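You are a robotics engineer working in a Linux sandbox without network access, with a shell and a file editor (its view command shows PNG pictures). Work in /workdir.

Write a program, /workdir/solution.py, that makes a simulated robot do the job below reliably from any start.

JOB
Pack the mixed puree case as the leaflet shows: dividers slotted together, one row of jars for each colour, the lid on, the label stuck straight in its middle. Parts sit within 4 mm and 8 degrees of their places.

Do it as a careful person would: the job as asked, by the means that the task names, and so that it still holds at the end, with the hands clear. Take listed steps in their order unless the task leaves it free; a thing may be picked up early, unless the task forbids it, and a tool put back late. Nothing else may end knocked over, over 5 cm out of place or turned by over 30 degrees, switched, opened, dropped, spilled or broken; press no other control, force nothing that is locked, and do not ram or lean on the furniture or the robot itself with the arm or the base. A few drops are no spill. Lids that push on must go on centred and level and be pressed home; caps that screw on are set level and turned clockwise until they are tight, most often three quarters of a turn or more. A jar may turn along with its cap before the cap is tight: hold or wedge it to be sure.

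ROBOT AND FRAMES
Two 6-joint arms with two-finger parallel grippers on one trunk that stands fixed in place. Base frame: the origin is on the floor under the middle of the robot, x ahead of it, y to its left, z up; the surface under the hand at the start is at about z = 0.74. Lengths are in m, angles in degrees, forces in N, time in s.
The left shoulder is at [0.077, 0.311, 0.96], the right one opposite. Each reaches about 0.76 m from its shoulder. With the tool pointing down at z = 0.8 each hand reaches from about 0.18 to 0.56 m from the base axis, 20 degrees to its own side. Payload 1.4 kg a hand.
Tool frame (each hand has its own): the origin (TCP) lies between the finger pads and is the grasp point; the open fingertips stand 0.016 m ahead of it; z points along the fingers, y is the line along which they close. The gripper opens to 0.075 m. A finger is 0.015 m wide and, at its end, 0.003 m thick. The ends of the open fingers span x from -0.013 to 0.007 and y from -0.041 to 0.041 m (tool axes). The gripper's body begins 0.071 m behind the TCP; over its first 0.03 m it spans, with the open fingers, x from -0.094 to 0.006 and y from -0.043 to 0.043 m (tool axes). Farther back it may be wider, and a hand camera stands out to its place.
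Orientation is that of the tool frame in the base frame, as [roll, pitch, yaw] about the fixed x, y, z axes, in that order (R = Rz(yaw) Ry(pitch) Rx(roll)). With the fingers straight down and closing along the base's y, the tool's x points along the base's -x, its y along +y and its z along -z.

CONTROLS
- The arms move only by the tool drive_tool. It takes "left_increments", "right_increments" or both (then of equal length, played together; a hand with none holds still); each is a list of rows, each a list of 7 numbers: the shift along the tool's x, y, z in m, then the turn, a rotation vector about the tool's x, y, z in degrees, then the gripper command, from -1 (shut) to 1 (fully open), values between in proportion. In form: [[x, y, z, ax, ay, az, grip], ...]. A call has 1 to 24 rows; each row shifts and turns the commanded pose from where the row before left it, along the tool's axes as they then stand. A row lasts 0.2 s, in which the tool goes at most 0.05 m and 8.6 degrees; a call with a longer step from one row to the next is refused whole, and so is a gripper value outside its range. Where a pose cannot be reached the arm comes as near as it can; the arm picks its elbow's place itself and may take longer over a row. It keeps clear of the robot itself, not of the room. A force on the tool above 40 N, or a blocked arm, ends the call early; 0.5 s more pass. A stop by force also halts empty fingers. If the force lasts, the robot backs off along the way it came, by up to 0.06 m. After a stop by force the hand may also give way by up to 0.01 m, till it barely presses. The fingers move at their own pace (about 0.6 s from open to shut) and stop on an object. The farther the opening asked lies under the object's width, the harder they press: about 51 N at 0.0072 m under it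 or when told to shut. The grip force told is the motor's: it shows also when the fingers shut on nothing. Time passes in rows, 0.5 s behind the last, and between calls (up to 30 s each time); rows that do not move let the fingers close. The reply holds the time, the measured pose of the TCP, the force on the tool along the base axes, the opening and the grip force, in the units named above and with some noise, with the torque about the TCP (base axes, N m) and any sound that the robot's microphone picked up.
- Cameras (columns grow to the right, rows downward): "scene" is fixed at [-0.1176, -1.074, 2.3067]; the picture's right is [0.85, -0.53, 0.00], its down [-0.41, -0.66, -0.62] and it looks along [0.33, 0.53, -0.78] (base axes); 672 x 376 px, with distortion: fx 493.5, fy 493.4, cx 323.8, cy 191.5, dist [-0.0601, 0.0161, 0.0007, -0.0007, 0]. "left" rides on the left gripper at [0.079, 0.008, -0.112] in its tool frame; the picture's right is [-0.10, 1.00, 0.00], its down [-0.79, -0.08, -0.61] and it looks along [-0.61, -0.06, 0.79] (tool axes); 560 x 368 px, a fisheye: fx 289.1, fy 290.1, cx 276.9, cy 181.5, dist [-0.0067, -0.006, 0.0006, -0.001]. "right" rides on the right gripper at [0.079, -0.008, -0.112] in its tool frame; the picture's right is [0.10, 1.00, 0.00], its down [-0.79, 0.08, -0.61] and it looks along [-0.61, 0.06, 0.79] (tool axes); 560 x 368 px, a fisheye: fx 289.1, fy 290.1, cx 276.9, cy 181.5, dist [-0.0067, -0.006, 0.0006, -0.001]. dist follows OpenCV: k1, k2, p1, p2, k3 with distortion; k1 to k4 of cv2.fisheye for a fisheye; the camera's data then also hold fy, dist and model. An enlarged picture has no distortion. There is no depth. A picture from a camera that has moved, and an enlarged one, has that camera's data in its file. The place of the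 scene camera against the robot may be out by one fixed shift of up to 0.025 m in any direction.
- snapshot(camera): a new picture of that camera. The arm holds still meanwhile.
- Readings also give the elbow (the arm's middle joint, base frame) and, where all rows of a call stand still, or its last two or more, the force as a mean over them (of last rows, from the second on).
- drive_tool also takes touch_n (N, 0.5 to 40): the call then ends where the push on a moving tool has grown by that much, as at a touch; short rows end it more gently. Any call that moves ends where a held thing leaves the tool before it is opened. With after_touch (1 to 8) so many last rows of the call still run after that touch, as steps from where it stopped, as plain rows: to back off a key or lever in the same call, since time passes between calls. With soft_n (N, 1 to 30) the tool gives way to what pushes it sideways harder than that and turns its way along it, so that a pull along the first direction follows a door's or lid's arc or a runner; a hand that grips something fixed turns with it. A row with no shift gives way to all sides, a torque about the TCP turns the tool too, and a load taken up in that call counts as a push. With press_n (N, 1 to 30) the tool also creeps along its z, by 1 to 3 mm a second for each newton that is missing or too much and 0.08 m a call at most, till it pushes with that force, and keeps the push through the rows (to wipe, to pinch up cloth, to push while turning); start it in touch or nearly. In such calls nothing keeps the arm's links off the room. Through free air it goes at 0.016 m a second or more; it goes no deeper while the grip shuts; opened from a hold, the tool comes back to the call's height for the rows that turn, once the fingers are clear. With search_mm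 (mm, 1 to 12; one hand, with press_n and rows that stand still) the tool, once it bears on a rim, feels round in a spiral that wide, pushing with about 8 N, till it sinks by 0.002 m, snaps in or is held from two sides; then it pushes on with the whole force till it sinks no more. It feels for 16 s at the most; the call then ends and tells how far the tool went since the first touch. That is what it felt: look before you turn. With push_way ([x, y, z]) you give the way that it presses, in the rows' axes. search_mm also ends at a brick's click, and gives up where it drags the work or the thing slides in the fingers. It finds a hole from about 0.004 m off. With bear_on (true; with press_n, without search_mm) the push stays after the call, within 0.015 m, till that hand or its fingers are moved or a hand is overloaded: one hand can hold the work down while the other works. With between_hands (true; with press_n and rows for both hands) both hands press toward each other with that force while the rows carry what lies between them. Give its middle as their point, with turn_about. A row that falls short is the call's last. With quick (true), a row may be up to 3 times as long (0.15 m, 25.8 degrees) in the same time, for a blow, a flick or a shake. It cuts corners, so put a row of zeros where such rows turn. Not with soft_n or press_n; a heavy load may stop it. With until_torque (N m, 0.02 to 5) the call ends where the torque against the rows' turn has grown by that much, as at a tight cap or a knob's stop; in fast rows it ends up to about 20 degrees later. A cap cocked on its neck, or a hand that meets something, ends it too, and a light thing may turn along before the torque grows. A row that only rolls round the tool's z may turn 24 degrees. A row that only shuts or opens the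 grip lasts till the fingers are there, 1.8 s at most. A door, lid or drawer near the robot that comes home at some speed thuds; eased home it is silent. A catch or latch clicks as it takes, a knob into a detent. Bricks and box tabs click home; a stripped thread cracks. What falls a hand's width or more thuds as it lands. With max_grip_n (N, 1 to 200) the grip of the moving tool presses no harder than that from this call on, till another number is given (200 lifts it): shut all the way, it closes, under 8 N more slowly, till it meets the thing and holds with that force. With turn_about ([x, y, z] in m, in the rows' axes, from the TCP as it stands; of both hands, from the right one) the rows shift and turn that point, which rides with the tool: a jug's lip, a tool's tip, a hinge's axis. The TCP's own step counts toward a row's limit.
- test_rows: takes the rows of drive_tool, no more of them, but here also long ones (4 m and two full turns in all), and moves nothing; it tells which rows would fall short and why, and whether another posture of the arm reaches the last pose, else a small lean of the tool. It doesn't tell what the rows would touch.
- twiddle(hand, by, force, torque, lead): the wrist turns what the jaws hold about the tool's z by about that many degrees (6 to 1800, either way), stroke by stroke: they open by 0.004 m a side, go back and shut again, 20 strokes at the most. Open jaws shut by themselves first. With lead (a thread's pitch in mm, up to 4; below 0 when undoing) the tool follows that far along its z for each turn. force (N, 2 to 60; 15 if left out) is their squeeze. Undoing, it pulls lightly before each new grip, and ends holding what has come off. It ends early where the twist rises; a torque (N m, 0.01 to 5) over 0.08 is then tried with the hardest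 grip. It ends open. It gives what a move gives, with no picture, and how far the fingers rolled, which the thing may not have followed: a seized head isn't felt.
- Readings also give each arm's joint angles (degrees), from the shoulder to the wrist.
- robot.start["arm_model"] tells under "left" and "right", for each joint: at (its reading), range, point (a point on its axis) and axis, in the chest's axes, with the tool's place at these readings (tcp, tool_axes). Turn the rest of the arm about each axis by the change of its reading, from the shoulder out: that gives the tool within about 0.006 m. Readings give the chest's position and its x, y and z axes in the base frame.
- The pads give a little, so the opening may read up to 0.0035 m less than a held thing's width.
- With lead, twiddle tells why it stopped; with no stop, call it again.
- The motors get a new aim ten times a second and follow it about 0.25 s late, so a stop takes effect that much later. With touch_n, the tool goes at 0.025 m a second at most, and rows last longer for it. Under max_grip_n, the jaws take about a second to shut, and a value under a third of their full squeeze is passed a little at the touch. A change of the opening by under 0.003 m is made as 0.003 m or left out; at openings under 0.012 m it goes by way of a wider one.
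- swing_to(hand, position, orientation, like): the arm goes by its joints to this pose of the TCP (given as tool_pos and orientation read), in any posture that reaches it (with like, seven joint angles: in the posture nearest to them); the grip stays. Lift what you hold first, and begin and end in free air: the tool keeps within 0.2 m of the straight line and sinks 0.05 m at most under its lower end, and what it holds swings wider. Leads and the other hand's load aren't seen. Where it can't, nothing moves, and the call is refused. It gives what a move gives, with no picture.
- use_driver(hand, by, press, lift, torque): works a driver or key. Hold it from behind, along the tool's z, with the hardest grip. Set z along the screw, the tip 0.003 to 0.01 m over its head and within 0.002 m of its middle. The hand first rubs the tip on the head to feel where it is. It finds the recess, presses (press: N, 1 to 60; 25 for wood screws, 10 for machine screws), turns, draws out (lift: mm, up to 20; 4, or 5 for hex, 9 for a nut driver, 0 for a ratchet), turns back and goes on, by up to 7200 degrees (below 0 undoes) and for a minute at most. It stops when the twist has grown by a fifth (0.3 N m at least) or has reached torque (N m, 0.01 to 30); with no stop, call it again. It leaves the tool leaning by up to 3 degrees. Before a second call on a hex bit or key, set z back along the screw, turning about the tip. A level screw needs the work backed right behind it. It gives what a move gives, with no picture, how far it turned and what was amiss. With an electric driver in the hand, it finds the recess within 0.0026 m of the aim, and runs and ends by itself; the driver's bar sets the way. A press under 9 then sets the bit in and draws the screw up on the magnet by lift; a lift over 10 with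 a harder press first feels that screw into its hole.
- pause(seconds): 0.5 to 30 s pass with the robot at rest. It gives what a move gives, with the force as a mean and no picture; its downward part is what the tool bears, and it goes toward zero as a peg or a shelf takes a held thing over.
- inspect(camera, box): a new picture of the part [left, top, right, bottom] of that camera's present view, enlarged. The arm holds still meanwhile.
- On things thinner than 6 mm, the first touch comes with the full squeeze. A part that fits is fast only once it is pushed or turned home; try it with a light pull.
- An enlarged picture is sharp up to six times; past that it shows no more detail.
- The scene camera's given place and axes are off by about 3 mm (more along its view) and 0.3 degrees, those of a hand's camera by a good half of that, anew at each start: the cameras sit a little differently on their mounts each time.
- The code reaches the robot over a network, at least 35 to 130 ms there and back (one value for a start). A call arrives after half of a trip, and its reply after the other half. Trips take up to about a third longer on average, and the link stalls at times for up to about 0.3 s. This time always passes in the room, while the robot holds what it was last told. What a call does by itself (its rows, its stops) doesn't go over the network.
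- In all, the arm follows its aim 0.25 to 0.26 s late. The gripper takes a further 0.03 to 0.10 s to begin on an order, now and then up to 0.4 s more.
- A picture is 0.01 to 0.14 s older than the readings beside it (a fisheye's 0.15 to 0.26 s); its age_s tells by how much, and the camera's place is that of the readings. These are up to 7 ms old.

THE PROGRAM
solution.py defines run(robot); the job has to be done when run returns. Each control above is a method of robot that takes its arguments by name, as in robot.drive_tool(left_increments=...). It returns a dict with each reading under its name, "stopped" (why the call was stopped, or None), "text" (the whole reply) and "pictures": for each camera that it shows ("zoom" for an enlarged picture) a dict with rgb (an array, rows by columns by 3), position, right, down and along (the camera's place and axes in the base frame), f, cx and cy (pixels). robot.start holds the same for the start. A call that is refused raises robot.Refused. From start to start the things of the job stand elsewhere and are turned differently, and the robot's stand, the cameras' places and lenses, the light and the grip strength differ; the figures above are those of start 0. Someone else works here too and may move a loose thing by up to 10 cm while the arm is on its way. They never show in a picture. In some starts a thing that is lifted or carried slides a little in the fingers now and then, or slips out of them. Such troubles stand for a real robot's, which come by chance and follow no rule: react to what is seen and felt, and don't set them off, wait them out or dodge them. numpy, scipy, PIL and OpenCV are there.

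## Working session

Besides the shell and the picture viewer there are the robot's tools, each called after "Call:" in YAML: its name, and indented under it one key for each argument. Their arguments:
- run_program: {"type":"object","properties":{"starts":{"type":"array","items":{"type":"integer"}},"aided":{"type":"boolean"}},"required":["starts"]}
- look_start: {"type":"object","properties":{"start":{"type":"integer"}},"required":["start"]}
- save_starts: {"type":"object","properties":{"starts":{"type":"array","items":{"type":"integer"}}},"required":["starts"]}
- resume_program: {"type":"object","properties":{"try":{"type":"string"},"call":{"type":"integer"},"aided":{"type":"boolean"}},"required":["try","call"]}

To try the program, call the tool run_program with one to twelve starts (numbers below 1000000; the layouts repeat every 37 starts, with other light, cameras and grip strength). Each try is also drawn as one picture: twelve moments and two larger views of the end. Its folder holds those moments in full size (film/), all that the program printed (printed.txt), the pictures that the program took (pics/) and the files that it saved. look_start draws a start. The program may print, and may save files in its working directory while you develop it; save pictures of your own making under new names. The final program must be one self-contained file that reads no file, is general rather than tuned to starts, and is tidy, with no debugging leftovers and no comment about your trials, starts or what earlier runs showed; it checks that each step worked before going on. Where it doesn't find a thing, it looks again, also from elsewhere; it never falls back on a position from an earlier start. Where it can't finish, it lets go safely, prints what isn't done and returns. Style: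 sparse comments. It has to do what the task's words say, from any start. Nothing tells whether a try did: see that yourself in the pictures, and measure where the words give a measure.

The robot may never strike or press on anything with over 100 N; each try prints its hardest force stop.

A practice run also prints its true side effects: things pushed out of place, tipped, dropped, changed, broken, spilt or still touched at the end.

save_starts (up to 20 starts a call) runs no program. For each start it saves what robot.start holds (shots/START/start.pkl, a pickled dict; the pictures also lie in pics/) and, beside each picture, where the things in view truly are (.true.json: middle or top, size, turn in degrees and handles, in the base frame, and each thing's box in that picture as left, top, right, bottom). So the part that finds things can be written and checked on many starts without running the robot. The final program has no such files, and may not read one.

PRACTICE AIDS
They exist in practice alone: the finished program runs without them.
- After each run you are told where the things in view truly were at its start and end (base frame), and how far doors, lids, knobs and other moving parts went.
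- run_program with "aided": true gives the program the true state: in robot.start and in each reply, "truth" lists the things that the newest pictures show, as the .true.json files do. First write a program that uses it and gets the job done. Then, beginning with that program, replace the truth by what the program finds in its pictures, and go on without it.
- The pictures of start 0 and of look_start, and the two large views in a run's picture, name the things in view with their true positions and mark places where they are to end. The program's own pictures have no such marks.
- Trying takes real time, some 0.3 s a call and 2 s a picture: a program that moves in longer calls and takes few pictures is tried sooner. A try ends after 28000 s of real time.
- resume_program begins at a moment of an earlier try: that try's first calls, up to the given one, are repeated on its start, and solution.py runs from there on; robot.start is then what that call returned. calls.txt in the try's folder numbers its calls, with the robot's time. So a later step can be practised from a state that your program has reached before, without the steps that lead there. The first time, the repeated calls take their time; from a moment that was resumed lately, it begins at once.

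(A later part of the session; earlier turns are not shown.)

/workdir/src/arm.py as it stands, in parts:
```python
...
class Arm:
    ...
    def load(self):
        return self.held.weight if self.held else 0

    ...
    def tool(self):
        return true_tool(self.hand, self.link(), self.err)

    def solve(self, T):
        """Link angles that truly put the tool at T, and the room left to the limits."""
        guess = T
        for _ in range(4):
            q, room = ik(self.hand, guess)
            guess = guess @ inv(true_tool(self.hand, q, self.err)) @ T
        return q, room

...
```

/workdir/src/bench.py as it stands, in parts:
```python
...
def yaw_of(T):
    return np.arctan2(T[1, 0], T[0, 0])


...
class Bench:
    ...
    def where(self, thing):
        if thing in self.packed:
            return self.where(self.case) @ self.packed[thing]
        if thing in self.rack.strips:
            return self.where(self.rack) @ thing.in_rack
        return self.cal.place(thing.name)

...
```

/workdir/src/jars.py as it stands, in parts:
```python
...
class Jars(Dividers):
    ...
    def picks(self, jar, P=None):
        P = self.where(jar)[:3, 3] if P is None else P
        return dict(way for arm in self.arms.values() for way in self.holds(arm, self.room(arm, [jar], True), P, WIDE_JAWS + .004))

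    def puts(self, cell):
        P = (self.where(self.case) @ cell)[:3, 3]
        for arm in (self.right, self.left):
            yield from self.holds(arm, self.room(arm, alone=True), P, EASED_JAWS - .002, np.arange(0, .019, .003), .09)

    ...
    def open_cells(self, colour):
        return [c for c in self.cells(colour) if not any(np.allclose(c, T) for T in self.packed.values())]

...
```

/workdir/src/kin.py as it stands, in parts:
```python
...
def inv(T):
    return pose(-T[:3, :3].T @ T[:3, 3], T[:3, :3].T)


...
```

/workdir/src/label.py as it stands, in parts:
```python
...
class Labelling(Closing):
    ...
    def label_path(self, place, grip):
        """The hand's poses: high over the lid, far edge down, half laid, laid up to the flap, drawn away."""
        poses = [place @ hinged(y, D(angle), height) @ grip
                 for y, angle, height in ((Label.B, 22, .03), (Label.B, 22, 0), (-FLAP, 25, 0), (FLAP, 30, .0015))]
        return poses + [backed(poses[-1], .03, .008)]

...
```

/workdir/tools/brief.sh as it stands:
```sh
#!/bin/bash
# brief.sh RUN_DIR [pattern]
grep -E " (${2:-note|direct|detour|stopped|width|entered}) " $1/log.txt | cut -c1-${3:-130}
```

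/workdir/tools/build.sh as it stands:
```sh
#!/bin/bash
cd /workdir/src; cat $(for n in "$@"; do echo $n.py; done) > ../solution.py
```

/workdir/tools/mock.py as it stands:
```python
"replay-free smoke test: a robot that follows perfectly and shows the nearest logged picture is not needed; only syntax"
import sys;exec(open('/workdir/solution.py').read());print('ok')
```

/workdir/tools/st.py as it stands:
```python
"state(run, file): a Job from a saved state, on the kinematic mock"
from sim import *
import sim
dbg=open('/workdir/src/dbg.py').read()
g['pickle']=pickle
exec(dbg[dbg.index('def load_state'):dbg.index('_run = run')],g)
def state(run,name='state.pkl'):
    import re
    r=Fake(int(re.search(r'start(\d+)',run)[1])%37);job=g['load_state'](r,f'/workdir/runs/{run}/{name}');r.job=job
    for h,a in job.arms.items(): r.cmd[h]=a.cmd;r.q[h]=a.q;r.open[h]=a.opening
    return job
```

Call:
run_program:
  starts: [3,4,9,12]
  aided: true

```text
start 3: the program ran to its end; ended at 1510 s after 1012 calls; force stops 0; side effects: none; picture: runs/040_start3/film.png
truly, at the start (base frame, m): puree case middle [0.563, -0.067, 0.777], turned -2.0 degrees; long divider strip middle [0.34, -0.339, 0.772], turned -96.0 degrees; long divider strip middle [0.369, -0.343, 0.772], turned -96.0 degrees; short divider strip middle [0.399, -0.346, 0.773], turned -96.0 degrees; short divider strip middle [0.429, -0.35, 0.773], turned -96.0 degrees; short divider strip middle [0.459, -0.353, 0.773], turned -96.0 degrees; puree jar middle [0.552, 0.255, 0.774], turned -74.0 degrees; puree jar middle [0.528, 0.348, 0.774], turned 146.0 degrees; puree jar middle [0.365, -0.15, 0.774], turned 87.0 degrees; puree jar middle [0.44, 0.12, 0.774], turned -116.0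 degrees; puree jar middle [0.477, 0.255, 0.774], turned -97.0 degrees; puree jar middle [0.628, 0.085, 0.774], turned 175.0 degrees; puree jar middle [0.528, 0.099, 0.774], turned 21.0 degrees; puree jar middle [0.417, 0.501, 0.774], turned 139.0 degrees; puree jar middle [0.626, 0.173, 0.774], turned -121.0 degrees; puree jar middle [0.353, 0.219, 0.774], turned -79.0 degrees
truly, at the end (base frame, m): puree case middle [0.452, -0.117, 0.777], turned -18.0 degrees; case lid middle [0.452, -0.115, 0.804], turned -18.0 degrees; case label middle [0.451, -0.114, 0.818], turned 162.0 degrees; strip holder middle [0.401, -0.346, 0.752], turned -96.0 degrees; nozzle cap middle [0.382, 0.665, 0.749], turned -95.0 degrees; nozzle cap middle [0.452, 0.625, 0.749], turned -55.0 degrees; nozzle cap middle [0.452, 0.71, 0.749], turned -75.0 degrees; nozzle cap middle [0.382, 0.75, 0.749], turned -115.0 degrees; lid rest middle [0.621, -0.398, 0.767], turned -93.0 degrees

start 4: the program ran to its end; ended at 1134 s after 621 calls; force stops 0; side effects: none; picture: runs/040_start4/film.png
truly, at the start (base frame, m): puree case middle [0.414, -0.052, 0.777], turned 97.0 degrees; long divider strip middle [0.349, -0.312, 0.772], turned -97.0 degrees; long divider strip middle [0.379, -0.316, 0.772], turned -97.0 degrees; short divider strip middle [0.409, -0.32, 0.773], turned -97.0 degrees; short divider strip middle [0.438, -0.324, 0.773], turned -97.0 degrees; short divider strip middle [0.468, -0.328, 0.773], turned -97.0 degrees; puree jar middle [0.407, 0.459, 0.774], turned -136.0 degrees; puree jar middle [0.506, 0.344, 0.774], turned 2.0 degrees; puree jar middle [0.667, 0.195, 0.774], turned 2.0 degrees; puree jar middle [0.578, 0.119,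 0.774], turned -80.0 degrees; puree jar middle [0.66, 0.471, 0.774], turned 156.0 degrees; puree jar middle [0.566, 0.224, 0.774], turned 99.0 degrees; puree jar middle [0.461, 0.249, 0.774], turned 79.0 degrees; puree jar middle [0.434, 0.14, 0.774], turned -21.0 degrees; puree jar middle [0.524, 0.423, 0.774], turned -138.0 degrees; puree jar middle [0.339, 0.23, 0.774], turned 123.0 degrees
truly, at the end (base frame, m): puree case middle [0.463, -0.056, 0.777], turned 105.0 degrees; long divider strip middle [0.489, -0.047, 0.77], turned -75.0 degrees; long divider strip middle [0.435, -0.062, 0.77], turned -75.0 degrees; short divider strip middle [0.476, -0.11, 0.769], turned -166.0 degrees; short divider strip middle [0.462, -0.055, 0.769], turned -166.0 degrees; short divider strip middle [0.448, 0.0, 0.769], turned -165.0 degrees; puree jar middle [0.407, 0.459, 0.774], turned -136.0 degrees; puree jar middle [0.506, 0.344, 0.774], turned 2.0 degrees; puree jar middle [0.667, 0.195, 0.774], turned 2.0 degrees; puree jar middle [0.578, 0.119, 0.774], turned -80.0 degrees; puree jar middle [0.66, 0.471, 0.774], turned 156.0 degrees; puree jar middle [0.566, 0.224, 0.774], turned 99.0 degrees; puree jar middle [0.461, 0.249, 0.774], turned 79.0 degrees; puree jar middle [0.434, 0.14, 0.774], turned -21.0 degrees; puree jar middle [0.511, -0.014, 0.778], turned -179.0 degrees; puree jar middle [0.497, 0.043, 0.778], turned 117.0 degrees
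<run_path>.Trouble: there is no way to bring the purple jar 3 to its cell

start 9: the program ran to its end; ended at 1535 s after 1014 calls; force stops 0; side effects: none; picture: runs/040_start9/film.png
truly, at the start (base frame, m): puree case middle [0.45, -0.073, 0.777], turned 179.0 degrees; long divider strip middle [0.303, -0.356, 0.772], turned -80.0 degrees; long divider strip middle [0.332, -0.351, 0.772], turned -80.0 degrees; short divider strip middle [0.362, -0.346, 0.773], turned -80.0 degrees; short divider strip middle [0.392, -0.341, 0.773], turned -80.0 degrees; short divider strip middle [0.421, -0.336, 0.773], turned -80.0 degrees; puree jar middle [0.501, 0.505, 0.774], turned 138.0 degrees; puree jar middle [0.351, 0.226, 0.774], turned -131.0 degrees; puree jar middle [0.307, 0.425, 0.774], turned 132.0 degrees; puree jar middle [0.646, 0.151, 0.774], turned -72.0 degrees; puree jar middle [0.302, 0.337, 0.774], turned 170.0 degrees; puree jar middle [0.626, 0.039, 0.774], turned 112.0 degrees; puree jar middle [0.464, 0.162, 0.774], turned 114.0 degrees; puree jar middle [0.308, 0.096, 0.774], turned -180.0 degrees; puree jar middle [0.528, 0.415, 0.774], turned -174.0 degrees; puree jar middle [0.46, 0.078, 0.774], turned -76.0 degrees
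truly, at the end (base frame, m): puree case middle [0.448, -0.073, 0.777], turned 179.0 degrees; case lid middle [0.45, -0.072, 0.804], turned -1.0 degrees; case label middle [0.447, -0.073, 0.818], turned 179.0 degrees; strip holder middle [0.365, -0.345, 0.752], turned -81.0 degrees; nozzle cap middle [0.402, 0.675, 0.749], turned -55.0 degrees; nozzle cap middle [0.332, 0.715, 0.749], turned -95.0 degrees; lid rest middle [0.557, -0.309, 0.767], turned -92.0 degrees; nozzle cap middle [0.402, 0.76, 0.749], turned -75.0 degrees; nozzle cap middle [0.332, 0.8, 0.749], turned -115.0 degrees

start 12: the program ran to its end; ended at 1272 s after 874 calls; force stops 0; side effects: case label is still touched; picture: runs/040_start12/film.png
truly, at the start (base frame, m): puree case middle [0.456, -0.092, 0.777], turned -95.0 degrees; long divider strip middle [0.294, -0.389, 0.772], turned -91.0 degrees; long divider strip middle [0.324, -0.39, 0.772], turned -91.0 degrees; short divider strip middle [0.354, -0.39, 0.773], turned -91.0 degrees; short divider strip middle [0.384, -0.39, 0.773], turned -91.0 degrees; short divider strip middle [0.414, -0.391, 0.773], turned -91.0 degrees; puree jar middle [0.302, 0.212, 0.774], turned -59.0 degrees; puree jar middle [0.369, 0.111, 0.774], turned 0.0 degrees; puree jar middle [0.31, -0.202, 0.774], turned 112.0 degrees; puree jar middle [0.487, 0.088, 0.774], turned 74.0 degrees; puree jar middle [0.494, 0.27, 0.774], turned -101.0 degrees; puree jar middle [0.324, 0.303, 0.774], turned 178.0 degrees; puree jar middle [0.314, 0.402, 0.774], turned 62.0 degrees; puree jar middle [0.27, -0.057, 0.774], turned -152.0 degrees; puree jar middle [0.414, 0.441, 0.774], turned -102.0 degrees; puree jar middle [0.633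, 0.065, 0.774], turned 88.0 degrees
truly, at the end (base frame, m): puree case middle [0.458, -0.094, 0.777], turned -71.0 degrees; case lid middle [0.46, -0.094, 0.804], turned -71.0 degrees; case label middle [0.426, -0.042, 0.847], turned -75.0 degrees; strip holder middle [0.353, -0.39, 0.752], turned -90.0 degrees; leaflet middle [0.788, -0.123, 0.873], turned -85.0 degrees; lid rest middle [0.542, -0.472, 0.767], turned -89.0 degrees; label feeder middle [0.687, 0.257, 0.777], turned -71.0 degrees
<run_path>.Trouble: a pose is out of reach
```

```bash
cd /workdir; for s in 3 4 9 12; do echo "== $s"; tools/brief.sh runs/040_start$s "note|slid|clear|corners|laid|stopped|peel" 150 | grep -v "peel 0.0[1-3]"; done
```

```text
== 3
#18 clear purple jar 3 [375. 300. 740.]
#23 clear orange jar 2 [425. 375. 740.]
#29 note slide right (0.5572 -0.0710 0.7400|[ 0.   0.  -2.4]) (0.5135 -0.0708 0.7400|[  0.    0.  -18.4]) (-0.1165 -0.0111 0.0736|[180.  40. -90.])
#30 slid 0.0073 [-3.2  2.7 -1.5]
#30 slid [ 1.8 -3.4 -1.5]
#43 note caught long strip 2 0.06593 0
#124 note lid plan (0.5142 -0.5006 0.7691|[ 0.   0.  -3.6]) [90. 12. 12.]
#137 corners [-0.3 -0.9  0.3 -0.3] [ 0.7 -0.7 -0. ]
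#140 note label plan (0.6802 0.2925 0.8153|[  0.    0.  -79.6]) 1 [  0. -90.]
#142 peel 0.006 [-0.4 -0.4 -2.5]
#142 peel 0.04 [-0.  -1.4  0.2]
#147 laid n59/92 odd0.8 d[-2.  -0.5  1. ] [0.  0.8 0.2]
#148 laid n70/92 odd1.3 d[-0.7  0.6  1.8] [-0.3  1.4  0.5]
#150 laid n92/92 odd0.9 d[ 0.9 -0.8  1.5] [-0.3  0.4  0.5]
#152 laid n92/92 odd0.9 d[ 0.9 -0.8  1.5] [-0.4  0.4  0.5]
== 4
#19 note slide left (0.4153 -0.0520 0.7400|[ 0.   0.  96.4]) (0.4582 -0.0527 0.7400|[  0.    0.  104.3]) (0.0111 0.0860 0.0736|[180.  40.  -0.])
#20 slid 0.0035 [-1.4 -0.5 -0. ]
#20 slid [-0.6 -0.6  0.7]
#61 stopped left a pose is out of reach
#61 note trouble a pose is out of reach
#80 note trouble there is no way to bring the purple jar 3 to its cell
#94 note trouble there is no way to bring the purple jar 3 to its cell
#108 note trouble there is no way to bring the purple jar 3 to its cell
#122 note trouble there is no way to bring the purple jar 3 to its cell
#136 note trouble there is no way to bring the purple jar 3 to its cell
#150 note trouble there is no way to bring the purple jar 3 to its cell
== 9
#62 note caught purple jar 2 0.06893 [-0. -0.]
#110 note lid plan (0.4630 -0.2025 0.7692|[ 0.   0.  -1.3]) [90. 42. 24.]
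#111 note trouble the lid is not where it was
#127 note lid plan (0.4543 -0.2126 0.7694|[  0.    0.  -10.8]) [90. 42. 30.]
#140 corners [ 0.1  0.2 -0.6 -0.5] [ 0.9  2.5 -0. ]
#143 note label plan (0.6341 0.3393 0.8147|[  0.   0. -66.]) -1 [ -0. -90.]
#145 peel 0.006 [-4.1  0.8 -4.5]
#145 peel 0.04 [0.7 1.3 1.8]
#150 laid n79/92 odd1.1 d[3.2 2.1 0.8] [-0.3  0.4  0.3]
#151 laid n79/92 odd1.1 d[2.6 2.1 1.2] [-0.5  0.2  0.4]
#152 laid n79/92 odd1.1 d[2.6 2.1 1.2] [-0.5  0.2  0.4]
#154 laid n92/92 odd1.1 d[3.  2.1 1. ] [-0.3  0.4  0.3]
#156 laid n92/92 odd1.1 d[3. 2. 1.] [-0.3  0.4  0.3]
== 12
#19 note slide right (0.4558 -0.0924 0.7400|[ 0.   0.  85.4]) (0.4560 -0.0920 0.7400|[  0.    0.  109.4]) (0.0789 0.0860 0.0736|[180.  40. 180.])
#20 slid 0.0034 [-1.8 -1.1 -0.7]
#20 slid [ 1.   0.7 -0.4]
#114 note lid plan (0.4530 -0.5787 0.7700|[ 0.   0.  31.4]) [90. 12. 12.]
#127 corners [-0.1 -0.2 -0.4 -0.6] [ 1.7 -0.2 -0. ]
#130 note label plan (0.6413 0.2445 0.8157|[  0.    0.  -71.6]) -1 [-8. 90.]
#132 peel 0.006 [-2.4  2.  -4.1]
#132 peel 0.04 [ 0.9 -0.6  1.7]
#134 stopped left a pose is out of reach
#134 note trouble a pose is out of reach
#134 stopped left a pose is out of reach
#134 note trouble a pose is out of reach
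#134 stopped left a pose is out of reach
#134 note trouble a pose is out of reach
#134 stopped left a pose is out of reach
#134 note trouble a pose is out of reach
#134 stopped left a pose is out of reach
#134 note trouble a pose is out of reach
#134 stopped left a pose is out of reach
#134 note trouble a pose is out of reach
```

```bash
cd /workdir/tools; cat > t_tmp.py <<'E'
from st import *
M=pickle.load(open('/workdir/runs/040_start12/log.pkl','rb'))['moves']
for m in M[-4:]: print(m['hand'],m['k'],m['n'],np.degrees(m['q0']),np.degrees(m['q']),np.degrees(m['cmd']))
job=state('040_start12');arm=job.left
print(np.degrees(arm.q),arm.tool()[:3,3]*1e3,np.degrees(job.right.q))
P=job.label_path(job.where(job.lid)@job.label_turn,inv(arm.in_hand))
for T in P: q,r=arm.solve(T);print(np.degrees(q),r)
job=state('040_start4')
for j in job.standing:
    if isinstance(j,Jar): print(j.name,job.where(j)[:2,3]*1e3,[(k[0].hand[0],k[1]) for k in job.picks(j)])
print(job.where(job.label)[:2,3]*1e3,np.degrees(yaw_of(job.where(job.label))))
for c in job.open_cells('purple'): print([(k[0].hand[0],k[1]) for k,_ in job.puts(c)])
M=pickle.load(open('/workdir/runs/040_start4/log.pkl','rb'))['moves']
for m in [m for m in M if 60<=m['k']<=61][-4:]: print(m['hand'],m['k'],m['n'],np.degrees(m['q0']),np.degrees(m['q']),np.degrees(m['cmd']))
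E
OMP_NUM_THREADS=1 python3 t_tmp.py; grep -E "^#(5[89]|6[01]) " ../runs/040_start4/log.txt | grep -v sink | cut -c1-130; grep spot ../runs/040_start3/log.txt | cut -c1-150| tail -3; tail -25 ../runs/040_start12/log.txt | grep -E "line [0-9]+, in" | awk '{print $NF}' | tr '\n' ' '
```

```text
left 132 4 [-15.5  42.9 114.  -37.3 113.8 -82.5] [-15.6  41.7 113.4 -36.2 114.1 -82.1] [-15.5  40.5 112.1 -35.7 114.4 -81.6]
left 132 3 [-15.6  41.7 113.4 -36.2 114.1 -82.1] [-15.6  40.5 113.9 -35.3 114.1 -82.2] [-15.5  39.1 114.1 -34.3 114.4 -81.6]
left 132 4 [-15.6  40.5 113.9 -35.3 114.1 -82.2] [-15.6  37.4 113.4 -32.3 114.1 -82.1] [-15.5  36.1 111.8 -31.  114.4 -81.6]
right 133 4 [27.6 35.  61.1 77.2 90.9  1.3] [27.1 47.9 49.4 80.6 91.5  1.3] [26.6 48.8 48.8 81.1 92.3  0.4]
[-57.1  35.6  90.1  32.2 122.3 -23.2] [390.6 -18.2 879. ] [27.1 47.9 49.4 80.6 91.5  1.3]
[-63.7  53.3  77.8  17.9 150.2 -31. ] 0.3840329585665912
[-63.7  56.8  78.6  13.6 150.3 -30.9] 0.3910932200323441
[-63.4  57.1  77.3  17.2 147.5 -28.4] 0.37922713696060534
[-62.8  57.1  75.2  22.5 142.8 -25.2] 0.361408481079781
[-66.1  55.4  75.8  28.3 144.1 -19.6] 0.3663652008578891
purple jar 3 [649.3   7.8] []
green jar 1 [457.9 247.6] [('l', 8), ('l', 16), ('l', 24), ('l', 32), ('l', 40), ('l', 48), ('l', 56), ('l', 64), ('r', 56), ('r', 64)]
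green jar 2 [430.2 138.9] [('l', 8), ('l', 16), ('l', 24), ('l', 32), ('l', 40), ('l', 48), ('l', 56), ('l', 64), ('r', 32), ('r', 40), ('r', 48), ('r', 56), ('r', 64)]
green jar 3 [562.9 223.1] [('l', 24), ('l', 32), ('l', 40), ('l', 48), ('l', 56), ('l', 64)]
green jar 4 [656.5 470.2] [('l', 48), ('l', 56), ('l', 64)]
orange jar 1 [403.9 459.1] [('l', 8), ('l', 16), ('l', 24), ('l', 32), ('l', 40), ('l', 48), ('l', 56), ('l', 64)]
orange jar 2 [662.2 192.4] [('l', 48), ('l', 56), ('l', 64)]
orange jar 3 [502.5 343.3] [('l', 8), ('l', 16), ('l', 24), ('l', 32), ('l', 40), ('l', 48), ('l', 56), ('l', 64)]
orange jar 4 [573.2 116.7] [('l', 32), ('l', 40), ('l', 48), ('l', 56), ('l', 64), ('r', 64)]
[649.9 325.6] -95.79427091945271
[('r', 24), ('r', 32), ('r', 40), ('r', 48), ('r', 56), ('r', 64), ('l', 48), ('l', 56)]
left 61 1 [-39.7  55.5  66.2  22.   97.8   7.5] [-39.8  56.5  65.4  22.   98.    7.6] [-40.   57.   64.4  18.9  98.6   6.9]
left 61 4 [-39.7  56.3  65.8  21.9  97.8   7.5] [-39.4  58.2  53.   30.4  97.7   7.5] [-39.2  53.5  62.3  25.6  97.8   7.5]
left 61 21 [-39.5  58.   53.5  30.2  97.8   7.6] [ 30.    3.6  96.4  75.9  88.8 -23.4] [ 30.    2.8  97.1  76.4  88.3 -23.7]
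right 61 15 [-31.1   0.7  98.4  74.2  91.   23.4] [33.1 37.2 64.8 67.8 89.1 -1.4] [33.2 39.  62.9 67.5 88.3 -1.8]
#58 check left purple jar 1 n77/84 odd1.3 d[0.1 1.  1.2] [ 0.  -0.1  0. ]
#59 check left purple jar 1 n67/71 odd1.2 d[ 0.7 -1.   1.1] [ 0. -0.  0.]
#59 on cap [-0.6  0.5  0.3]
#59 width 0.0444
#61 slide [ 0.   0.1 -0.2] 0.9074 0.9096
#61 check left case n49/65 odd0.5 d[ 0.4  0.5 -0.4] [ 0.  -0.   0.1]
#61 stopped left a pose is out of reach
#61 note trouble a pose is out of reach
#12 spot right lid n187/187 odd0.5 d[-2.6  0.4  0.4] [ 0.2 -0.2  1.1] 0.558 (0.6160 -0.3980 0.7965|[ 0.  0. 85.])
#17 spot left label n92/92 odd0.7 d[ 0.9 -2.   2. ] [ 0.8 -0.2 -1.2] 0.5604 (0.6790 0.2950 0.8150|[  0.   0. -78.])
#31 spot right case n78/78 odd0.8 d[-0.9 -1.7 -0.3] [0.2 0.6 1.9] 0.3029 (0.4420 -0.1190 0.7400|[  0.   0. -20.])
work take_stock withdraw line through _f follow send 
```

```bash
cd /workdir; ls; wc -l src/*.py; ls runs | tail -8; cat tools/b.sh; cat src/x3.py; cat src/dbg.py
```

```text
calib.pkl
layouts
pics
runs
shots
solution.py
src
start0
tools
   209 src/arm.py
   324 src/bench.py
    56 src/dbg.py
    60 src/find.py
   189 src/jars.py
    58 src/job.py
   108 src/kin.py
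   152 src/label.py
   202 src/lid.py
   208 src/models.py
    69 src/room.py
   152 src/shift.py
   115 src/shot.py
    93 src/strips.py
   115 src/track.py
    44 src/view.py
    86 src/world.py
    30 src/x0.py
    81 src/x1.py
    34 src/x2.py
     8 src/x3.py
    22 src/x4.py
    11 src/x5.py
    39 src/x6.py
    40 src/xb.py
    24 src/xh.py
    44 src/xs.py
    42 src/xv.py
  2615 total
036_start18
037_start18
038_start18
039_start18
040_start12
040_start3
040_start4
040_start9
cd /workdir; tools/build.sh kin view track shot arm world find models room bench strips jars lid label shift job "$@" dbg && python3 tools/mock.py


def run(robot):
    global JOB
    job = JOB = Job(robot)
    job.work()
    job.park(job.left)
    job.park(job.right)


import pickle, traceback
np.set_printoptions(precision=1, suppress=True, linewidth=200)
SHOTS = []
def LOG(*a):
    out = []
    for x in a:
        if isinstance(x, dict): out.append('n%d/%d odd%.1f d%s %s' % (x['count'], x['seen'].sum(), x['odd'], x['shift'][:3] * 1e3, np.degrees(x['shift'][3:])))
        elif isinstance(x, np.ndarray) and x.shape == (4, 4): out.append('(%.4f %.4f %.4f|%s)' % (*x[:3, 3], Rot.from_matrix(x[:3, :3]).as_euler('xyz', degrees=True)))
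        elif isinstance(x, tuple): out.append('(' + ' '.join('%.3g' % v for v in x) + ')')
        elif isinstance(x, (float, np.floating)): out.append('%.4g' % x)
        else: out.append(str(x))
    if a[0] == 'check' and a[3] is None or a[0] == 'way': return
    with open('log.txt', 'a') as f: f.write('#%d ' % len(SHOTS) + ' '.join(out) + '\n')
def _picture(self, arm):
    reply = self.robot.snapshot(camera=arm.hand)
    q0 = arm.q.copy()
    s = Shot(reply['pictures'][arm.hand], arm)
    SHOTS.append(dict(q0=q0, q=arm.q.copy(), tag='', truth=reply.get('truth'), tool=arm.tool(), in_hand=arm.in_hand, hand=arm.hand, pic=s.pic, opening=arm.opening, link=s.link, mount=arm.mount, err=arm.err.copy(),
                      held={h: (a.held.name, a.tool() @ a.in_hand) for h, a in self.arms.items() if a.held},
                      things={t.name: self.where(t) for t in self.standing + list(self.packed)}))
    return s
Bench.picture = _picture
MOVES = []
_follow = Arm.follow
def _f(self, path, *a, **k):
    q0, way = self.q.copy(), self.way.copy()
    _follow(self, path, *a, **k)
    MOVES.append(dict(hand=self.hand, k=len(SHOTS), n=len(path), q0=q0, way0=way, way=self.way.copy(), q=self.q.copy(), want=path[-1] - self.play, cmd=ik(self.hand, self.cmd)[0], w=self.held.weight if self.held else 0, bias=self.bias.copy(), fr=self.friction.copy()))
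Arm.follow = _f
_init = Shot.__init__
def _shot(self, pic, arm):
    _init(self, pic, arm); self.pic = pic
Shot.__init__ = _shot
def save_state(job, path):
    n = lambda t: t and t.name
    arms = {h: {k: (n(v) if k in ('held', 'lost') else v) for k, v in vars(a).items() if k not in ('robot', 'first', 'partner')} for h, a in job.arms.items()}
    pickle.dump(dict(arms=arms, cal=(job.cal.slots, job.cal.x, job.cal.P), standing=[n(t) for t in job.standing], rack=[n(t) for t in job.rack.strips],
                     packed={n(t): T for t, T in job.packed.items()}, rest={k: v for k, v in vars(job).items() if isinstance(v, (np.ndarray, float, int))}), open(path, 'wb'))
def load_state(robot, path):
    S = pickle.load(open(path, 'rb'))
    def init(a, robot, hand): a.robot = robot; a.first = None; vars(a).update(S['arms'][hand])
    Arm.__init__ = init
    job = Job(robot); job.jars = [Jar(c, i) for c in Jar.HUES for i in range(4)]
    by = {t.name: t for t in job.jars + job.strips + [job.case, job.rack, job.lid, job.label]}; by[None] = None
    job.cal.slots, job.cal.x, job.cal.P = S['cal']; vars(job).update(S['rest'])
    job.standing = [by[n] for n in S['standing']]; job.rack.strips = [by[n] for n in S['rack']]; job.packed = {by[n]: T for n, T in S['packed'].items()}
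    for a in job.arms.values(): a.held, a.lost = by[a.held], by[a.lost]
    return job
_run = run
def run(robot):
    try: _run(robot)
    except Exception: LOG(traceback.format_exc()); print(traceback.format_exc().splitlines()[-1][:150])
    if 'JOB' in globals(): save_state(JOB, 'state.pkl')
    pickle.dump(dict(log=SHOTS, moves=MOVES, truth=robot.start.get('truth')), open('log.pkl', 'wb'))
```

```bash
cd /workdir; cat src/arm.py src/job.py
```

```text
class Trouble(Exception):
    pass


def reading(reply, hand):
    return pose(reply[hand + '_tool_pos'], Rot.from_euler('xyz', reply[hand + '_orientation'], degrees=True).as_matrix())


def difference(A, B):
    """The nudge that takes pose A to pose B."""
    M = inv(A) @ B
    return np.r_[M[:3, 3], rotvec(M[:3, :3])]


def between(A, B, s):
    return nudge(A, s * difference(A, B))


def shifted(T, d):
    return pose(T[:3, 3] + d, T[:3, :3])


def true_tool(hand, q, err):
    """The tool's pose with the errors of stand, joints and hand mount."""
    base = pose([.06, .3 * SIDE[hand], .96])
    return nudge(nudge(base, err[:6]) @ inv(base) @ fk(hand, q + err[6:12]), err[12:])


def torques(hand, q, load, own=1):
    """What the weights of a load and of the arm itself ask of each joint."""
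    origins, axes, T = chain(hand, q)
    masses = ((origins[2], 1.1 * own, 2), (origins[3], .72 * own, 3), (origins[4], .62 * own, 4),
              (apply(T, [-.03, 0, -.09]), .7 * own, 6), (T[:3, 3], load, 6))
    return sum(9.81 * mass * np.cross(axes, P - origins)[:, 2] * (np.arange(6) < n) for P, mass, n in masses)


class Arm:
    PLAY = np.radians([.15, .08, .02, .03, .11, .09])
    GIVE = np.radians([0, .06, .02, .35, .3, 0])
    DEAD = np.radians([.03, .05, .05, .08, .08, .15])
    STIFF = np.array([80., 80, 80, 35, 35, 35])

    def __init__(self, robot, hand):
        self.robot, self.hand = robot, hand
        self.friction = np.radians([.35, 1.1, .65, .62, .62, .6])
        self.bias = np.radians([0, 0, -.4, .2, 0, 0])
        self.err = np.zeros(18)
        self.cmd = reading(robot.start, hand)
        self.mount = inv(self.cmd) @ View(robot.start['pictures'][hand]).told
        self.q = ik(hand, self.cmd)[0]
        self.play = np.zeros(6)
        self.way = np.zeros(6)
        self.opening = robot.start[hand + '_opening']
        self.grip, self.synced = 1., False
        self.held = self.in_hand = self.lost = self.first = self.partner = None

    def load(self):
        return self.held.weight if self.held else 0

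    def flex(self, q):
        return -self.GIVE * torques(self.hand, q, self.load())

    def link(self):
        return self.q + self.play + self.flex(self.q)

    def tool(self):
        return true_tool(self.hand, self.link(), self.err)

    def solve(self, T):
        """Link angles that truly put the tool at T, and the room left to the limits."""
        guess = T
        for _ in range(4):
            q, room = ik(self.hand, guess)
            guess = guess @ inv(true_tool(self.hand, q, self.err)) @ T
        return q, room

    def sag(self, q):
        return torques(self.hand, q, self.load(), 0) / self.STIFF

    def take(self, reply):
        q = ik(self.hand, reading(reply, self.hand))[0]
        self.q, self.play = q, np.clip(self.play - (q - self.q), -self.PLAY, self.PLAY)
        self.opening = reply[self.hand + '_opening']

    def send(self, poses, still=1, **options):
        rows, at = [], self.cmd
        for T in poses:
            d = difference(at, T)
            n = int(max(np.linalg.norm(d[:3]) / .049, np.linalg.norm(d[3:]) / .148)) + 1
            for k in range(n):
                step = difference(between(at, T, k / n), between(at, T, (k + 1) / n))
                rows.append([*map(float, step[:3]), *map(float, np.degrees(step[3:])), self.grip])
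            at = T
        rows += [[0.] * 6 + [self.grip]] * still
        for k in range(0, len(rows), 24):
            reply = self.robot.drive_tool(**{self.hand + '_increments': rows[k:k + 24]}, **options)
            why = reply['stopped'] or ('out of reach' in reply['text'] and 'a pose is out of reach')
            if self.held and (reply[self.hand + '_opening'] < .5 * self.held.width or 'left the tool' in str(why)):
                LOG('note', 'lost', self.held.name, why)
                why, self.lost, self.held = f'the {self.held.name} slipped out', self.held, None
            if why:
                self.take(reply)
                self.cmd, self.synced = reading(reply, self.hand), False
                self.way[:] = 0
                LOG('stopped', self.hand, why)
                raise Trouble(why)
        self.cmd = at
        self.partner.take(reply)
        return reply

    def sync(self):
        """Make the commanded pose known again; needs free air."""
        T = fk(self.hand, self.q)
        angles = Rot.from_matrix(T[:3, :3]).as_euler('xyz', degrees=True)
        try:
            reply = self.robot.swing_to(hand=self.hand, position=T[:3, 3].tolist(), orientation=angles.tolist())
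        except self.robot.Refused:
            return
        self.take(reply)
        self.cmd, self.synced = T, True
        self.way[:] = 0

    def relax(self):
        """Stop pushing against whatever holds the hand back."""
        self.take(self.send([fk(self.hand, self.q + self.bias + self.sag(self.q))]))
        self.way[:] = 0

    def follow(self, path, still=1):
        """Run through link angles, leading each joint by its friction and play."""
        q, play, way = self.q.copy(), self.play.copy(), self.way.copy()
        lead = ik(self.hand, self.cmd)[0] - q - self.sag(q)
        poses, turned = [], np.array([q, play])
        for link in path:
            link = link - self.flex(link)
            e = link - q - play
            go = abs(e) > self.DEAD
            sign = np.sign(e)
            care = np.where((sign != way) & (len(path) == 1), .75, 1)
            lead = np.where(go, self.bias + sign * self.friction * care, lead)
            if not poses and len(path) > 1 and (go & (sign != way)).any():
                poses.append(fk(self.hand, q + lead + self.sag(q)))
            turned = np.where(go & (sign != way), [q, play], turned)
            play = np.where(go, -sign * self.PLAY, play)
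            q = np.where(go, link - play, q)
            way = np.where(go, sign, way)
            poses.append(fk(self.hand, np.clip(q + lead + self.sag(q), LO + .005, HI - .005)))
        far = abs(q - self.q).max() > .08
        reply = self.send(poses, still)
        self.q, self.play = turned
        self.take(reply)
        self.way = way
        short = (q - self.q) * go * (care == 1)
        if abs(short).max() > .1:
            self.synced = False
        short = np.clip(short, -.012, .012) * .6 if far else np.clip(short, -.006, .006) * .3
        self.bias += short
        self.friction = np.clip(self.friction + .2 * short * way, .003, .028)

    def miss(self, T, point=(0, 0, 0)):
        """How far a point of the tool is from where pose T has it, and the turn between them."""
        now = self.tool()
        return apply(T, point) - apply(now, point), np.linalg.norm(difference(now, T)[3:])

    def settle(self, T, tol=.001, point=(0, 0, 0), tries=6):
        for _ in range(tries):
            d, turn = self.miss(T, point)
            if np.linalg.norm(d * [1, 1, .5]) < tol and turn < 10 * tol:
                return True
            self.follow(self.links([T]))
        return False

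    def sink(self, goal, start, end, point, step=.003):
        """Go down along goal(height) in small, corrected steps; gives the height where the hand stays."""
        height, idle, waits = start, 0, 0
        d = self.miss(goal(height), point)[0]
        while idle < 3 and height - d[2] > end + .001:
            last = height - d[2]
            waits = waits + 1 if np.hypot(*d[:2]) > .0015 and waits < 2 and d[2] > -.003 else 0
            height = max(min(height - step * (not waits), last), last - .006, end - .002)
            self.follow(self.links([goal(height)]))
            d = self.miss(goal(height), point)[0]
            idle = idle + 1 if height - d[2] > last - .001 and d[2] < -.002 else 0
            LOG('sink', '%.1f' % ((height - d[2]) * 1e3), d * 1e3)
        return height - d[2]

    def through(self, stops, pace=.02, still=1):
        """Go along straight lines, by about the pace in each row."""
        poses = []
        for A, B in zip([self.tool()] + stops, stops):
            d = difference(A, B)
            n = int(max(np.linalg.norm(d[:3]) / pace, np.linalg.norm(d[3:]) / min(.1, 6 * pace))) + 1
            poses += [between(A, B, (k + 1) / n) for k in range(n)]
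        self.follow(self.links(poses), still)

    def line(self, T, pace=.02, still=1):
        self.through([T], pace, still)

    def links(self, poses):
        solved = [self.solve(T) for T in poses]
        if min(room for _, room in solved) < -.1:
            raise Trouble('a pose is out of reach')
        return [q for q, _ in solved]

    def fingers(self, width, force=None, rows=2):
        self.grip = float(np.clip(2 * width / .075 - 1, -1, 1))
        self.take(self.send([], rows, **({'max_grip_n': force} if force else {})))
        return self.opening


class Job(Shifting):
    def take_stock(self):
        """Get clear, then look anew at whatever may have changed."""
        for arm in self.arms.values():
            self.withdraw(arm)
        for arm in self.arms.values():
            self.park(arm)
        free = [arm for arm in (self.right, self.left) if not arm.held]
        close, wide = [], []
        for arm in free:
            arm.fingers(.075)
            if self.lid_on:
                continue
            self.cal.loosen('case', .004, .03)
            close += self.circle(arm, self.case, [(0, 33, .26), (20, 25, .24)])
            if len(free) == 2:
                wide += self.tour(arm, WIDE + MORE[:2])
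            self.park(arm)
        if wide:
            self.count_cells(close)
            self.count_jars(close + wide)
        if not self.lid_on:
            self.arrange()

    def progress(self):
        return len(self.packed) + self.lid_on + self.closed + self.laid + self.stuck

    def next_step(self):
        if any(strip not in self.packed for strip in self.strips):
            return self.pack_strip
        if any(jar not in self.packed for jar in self.jars) and not self.lid_on:
            return self.pack_jar
        return self.stick_label if self.closed else self.close_case

    def work(self):
        """Take the steps in their order; after trouble, take stock and go on."""
        self.survey()
        self.park(self.left)
        self.troubles, prepare = 0, self.arrange
        for _ in range(90):
            before = self.progress()
            try:
                if prepare:
                    prepare()
                prepare = None
                self.next_step()()
            except (Trouble, self.robot.Refused) as why:
                LOG('note', 'trouble', str(why))
                self.troubles, prepare = self.troubles + 1, self.take_stock
                if self.troubles > 5:
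                    raise
            if self.stuck:
                return
            if self.progress() > before:
                self.troubles = 0
        raise Trouble('the work does not get on')
```

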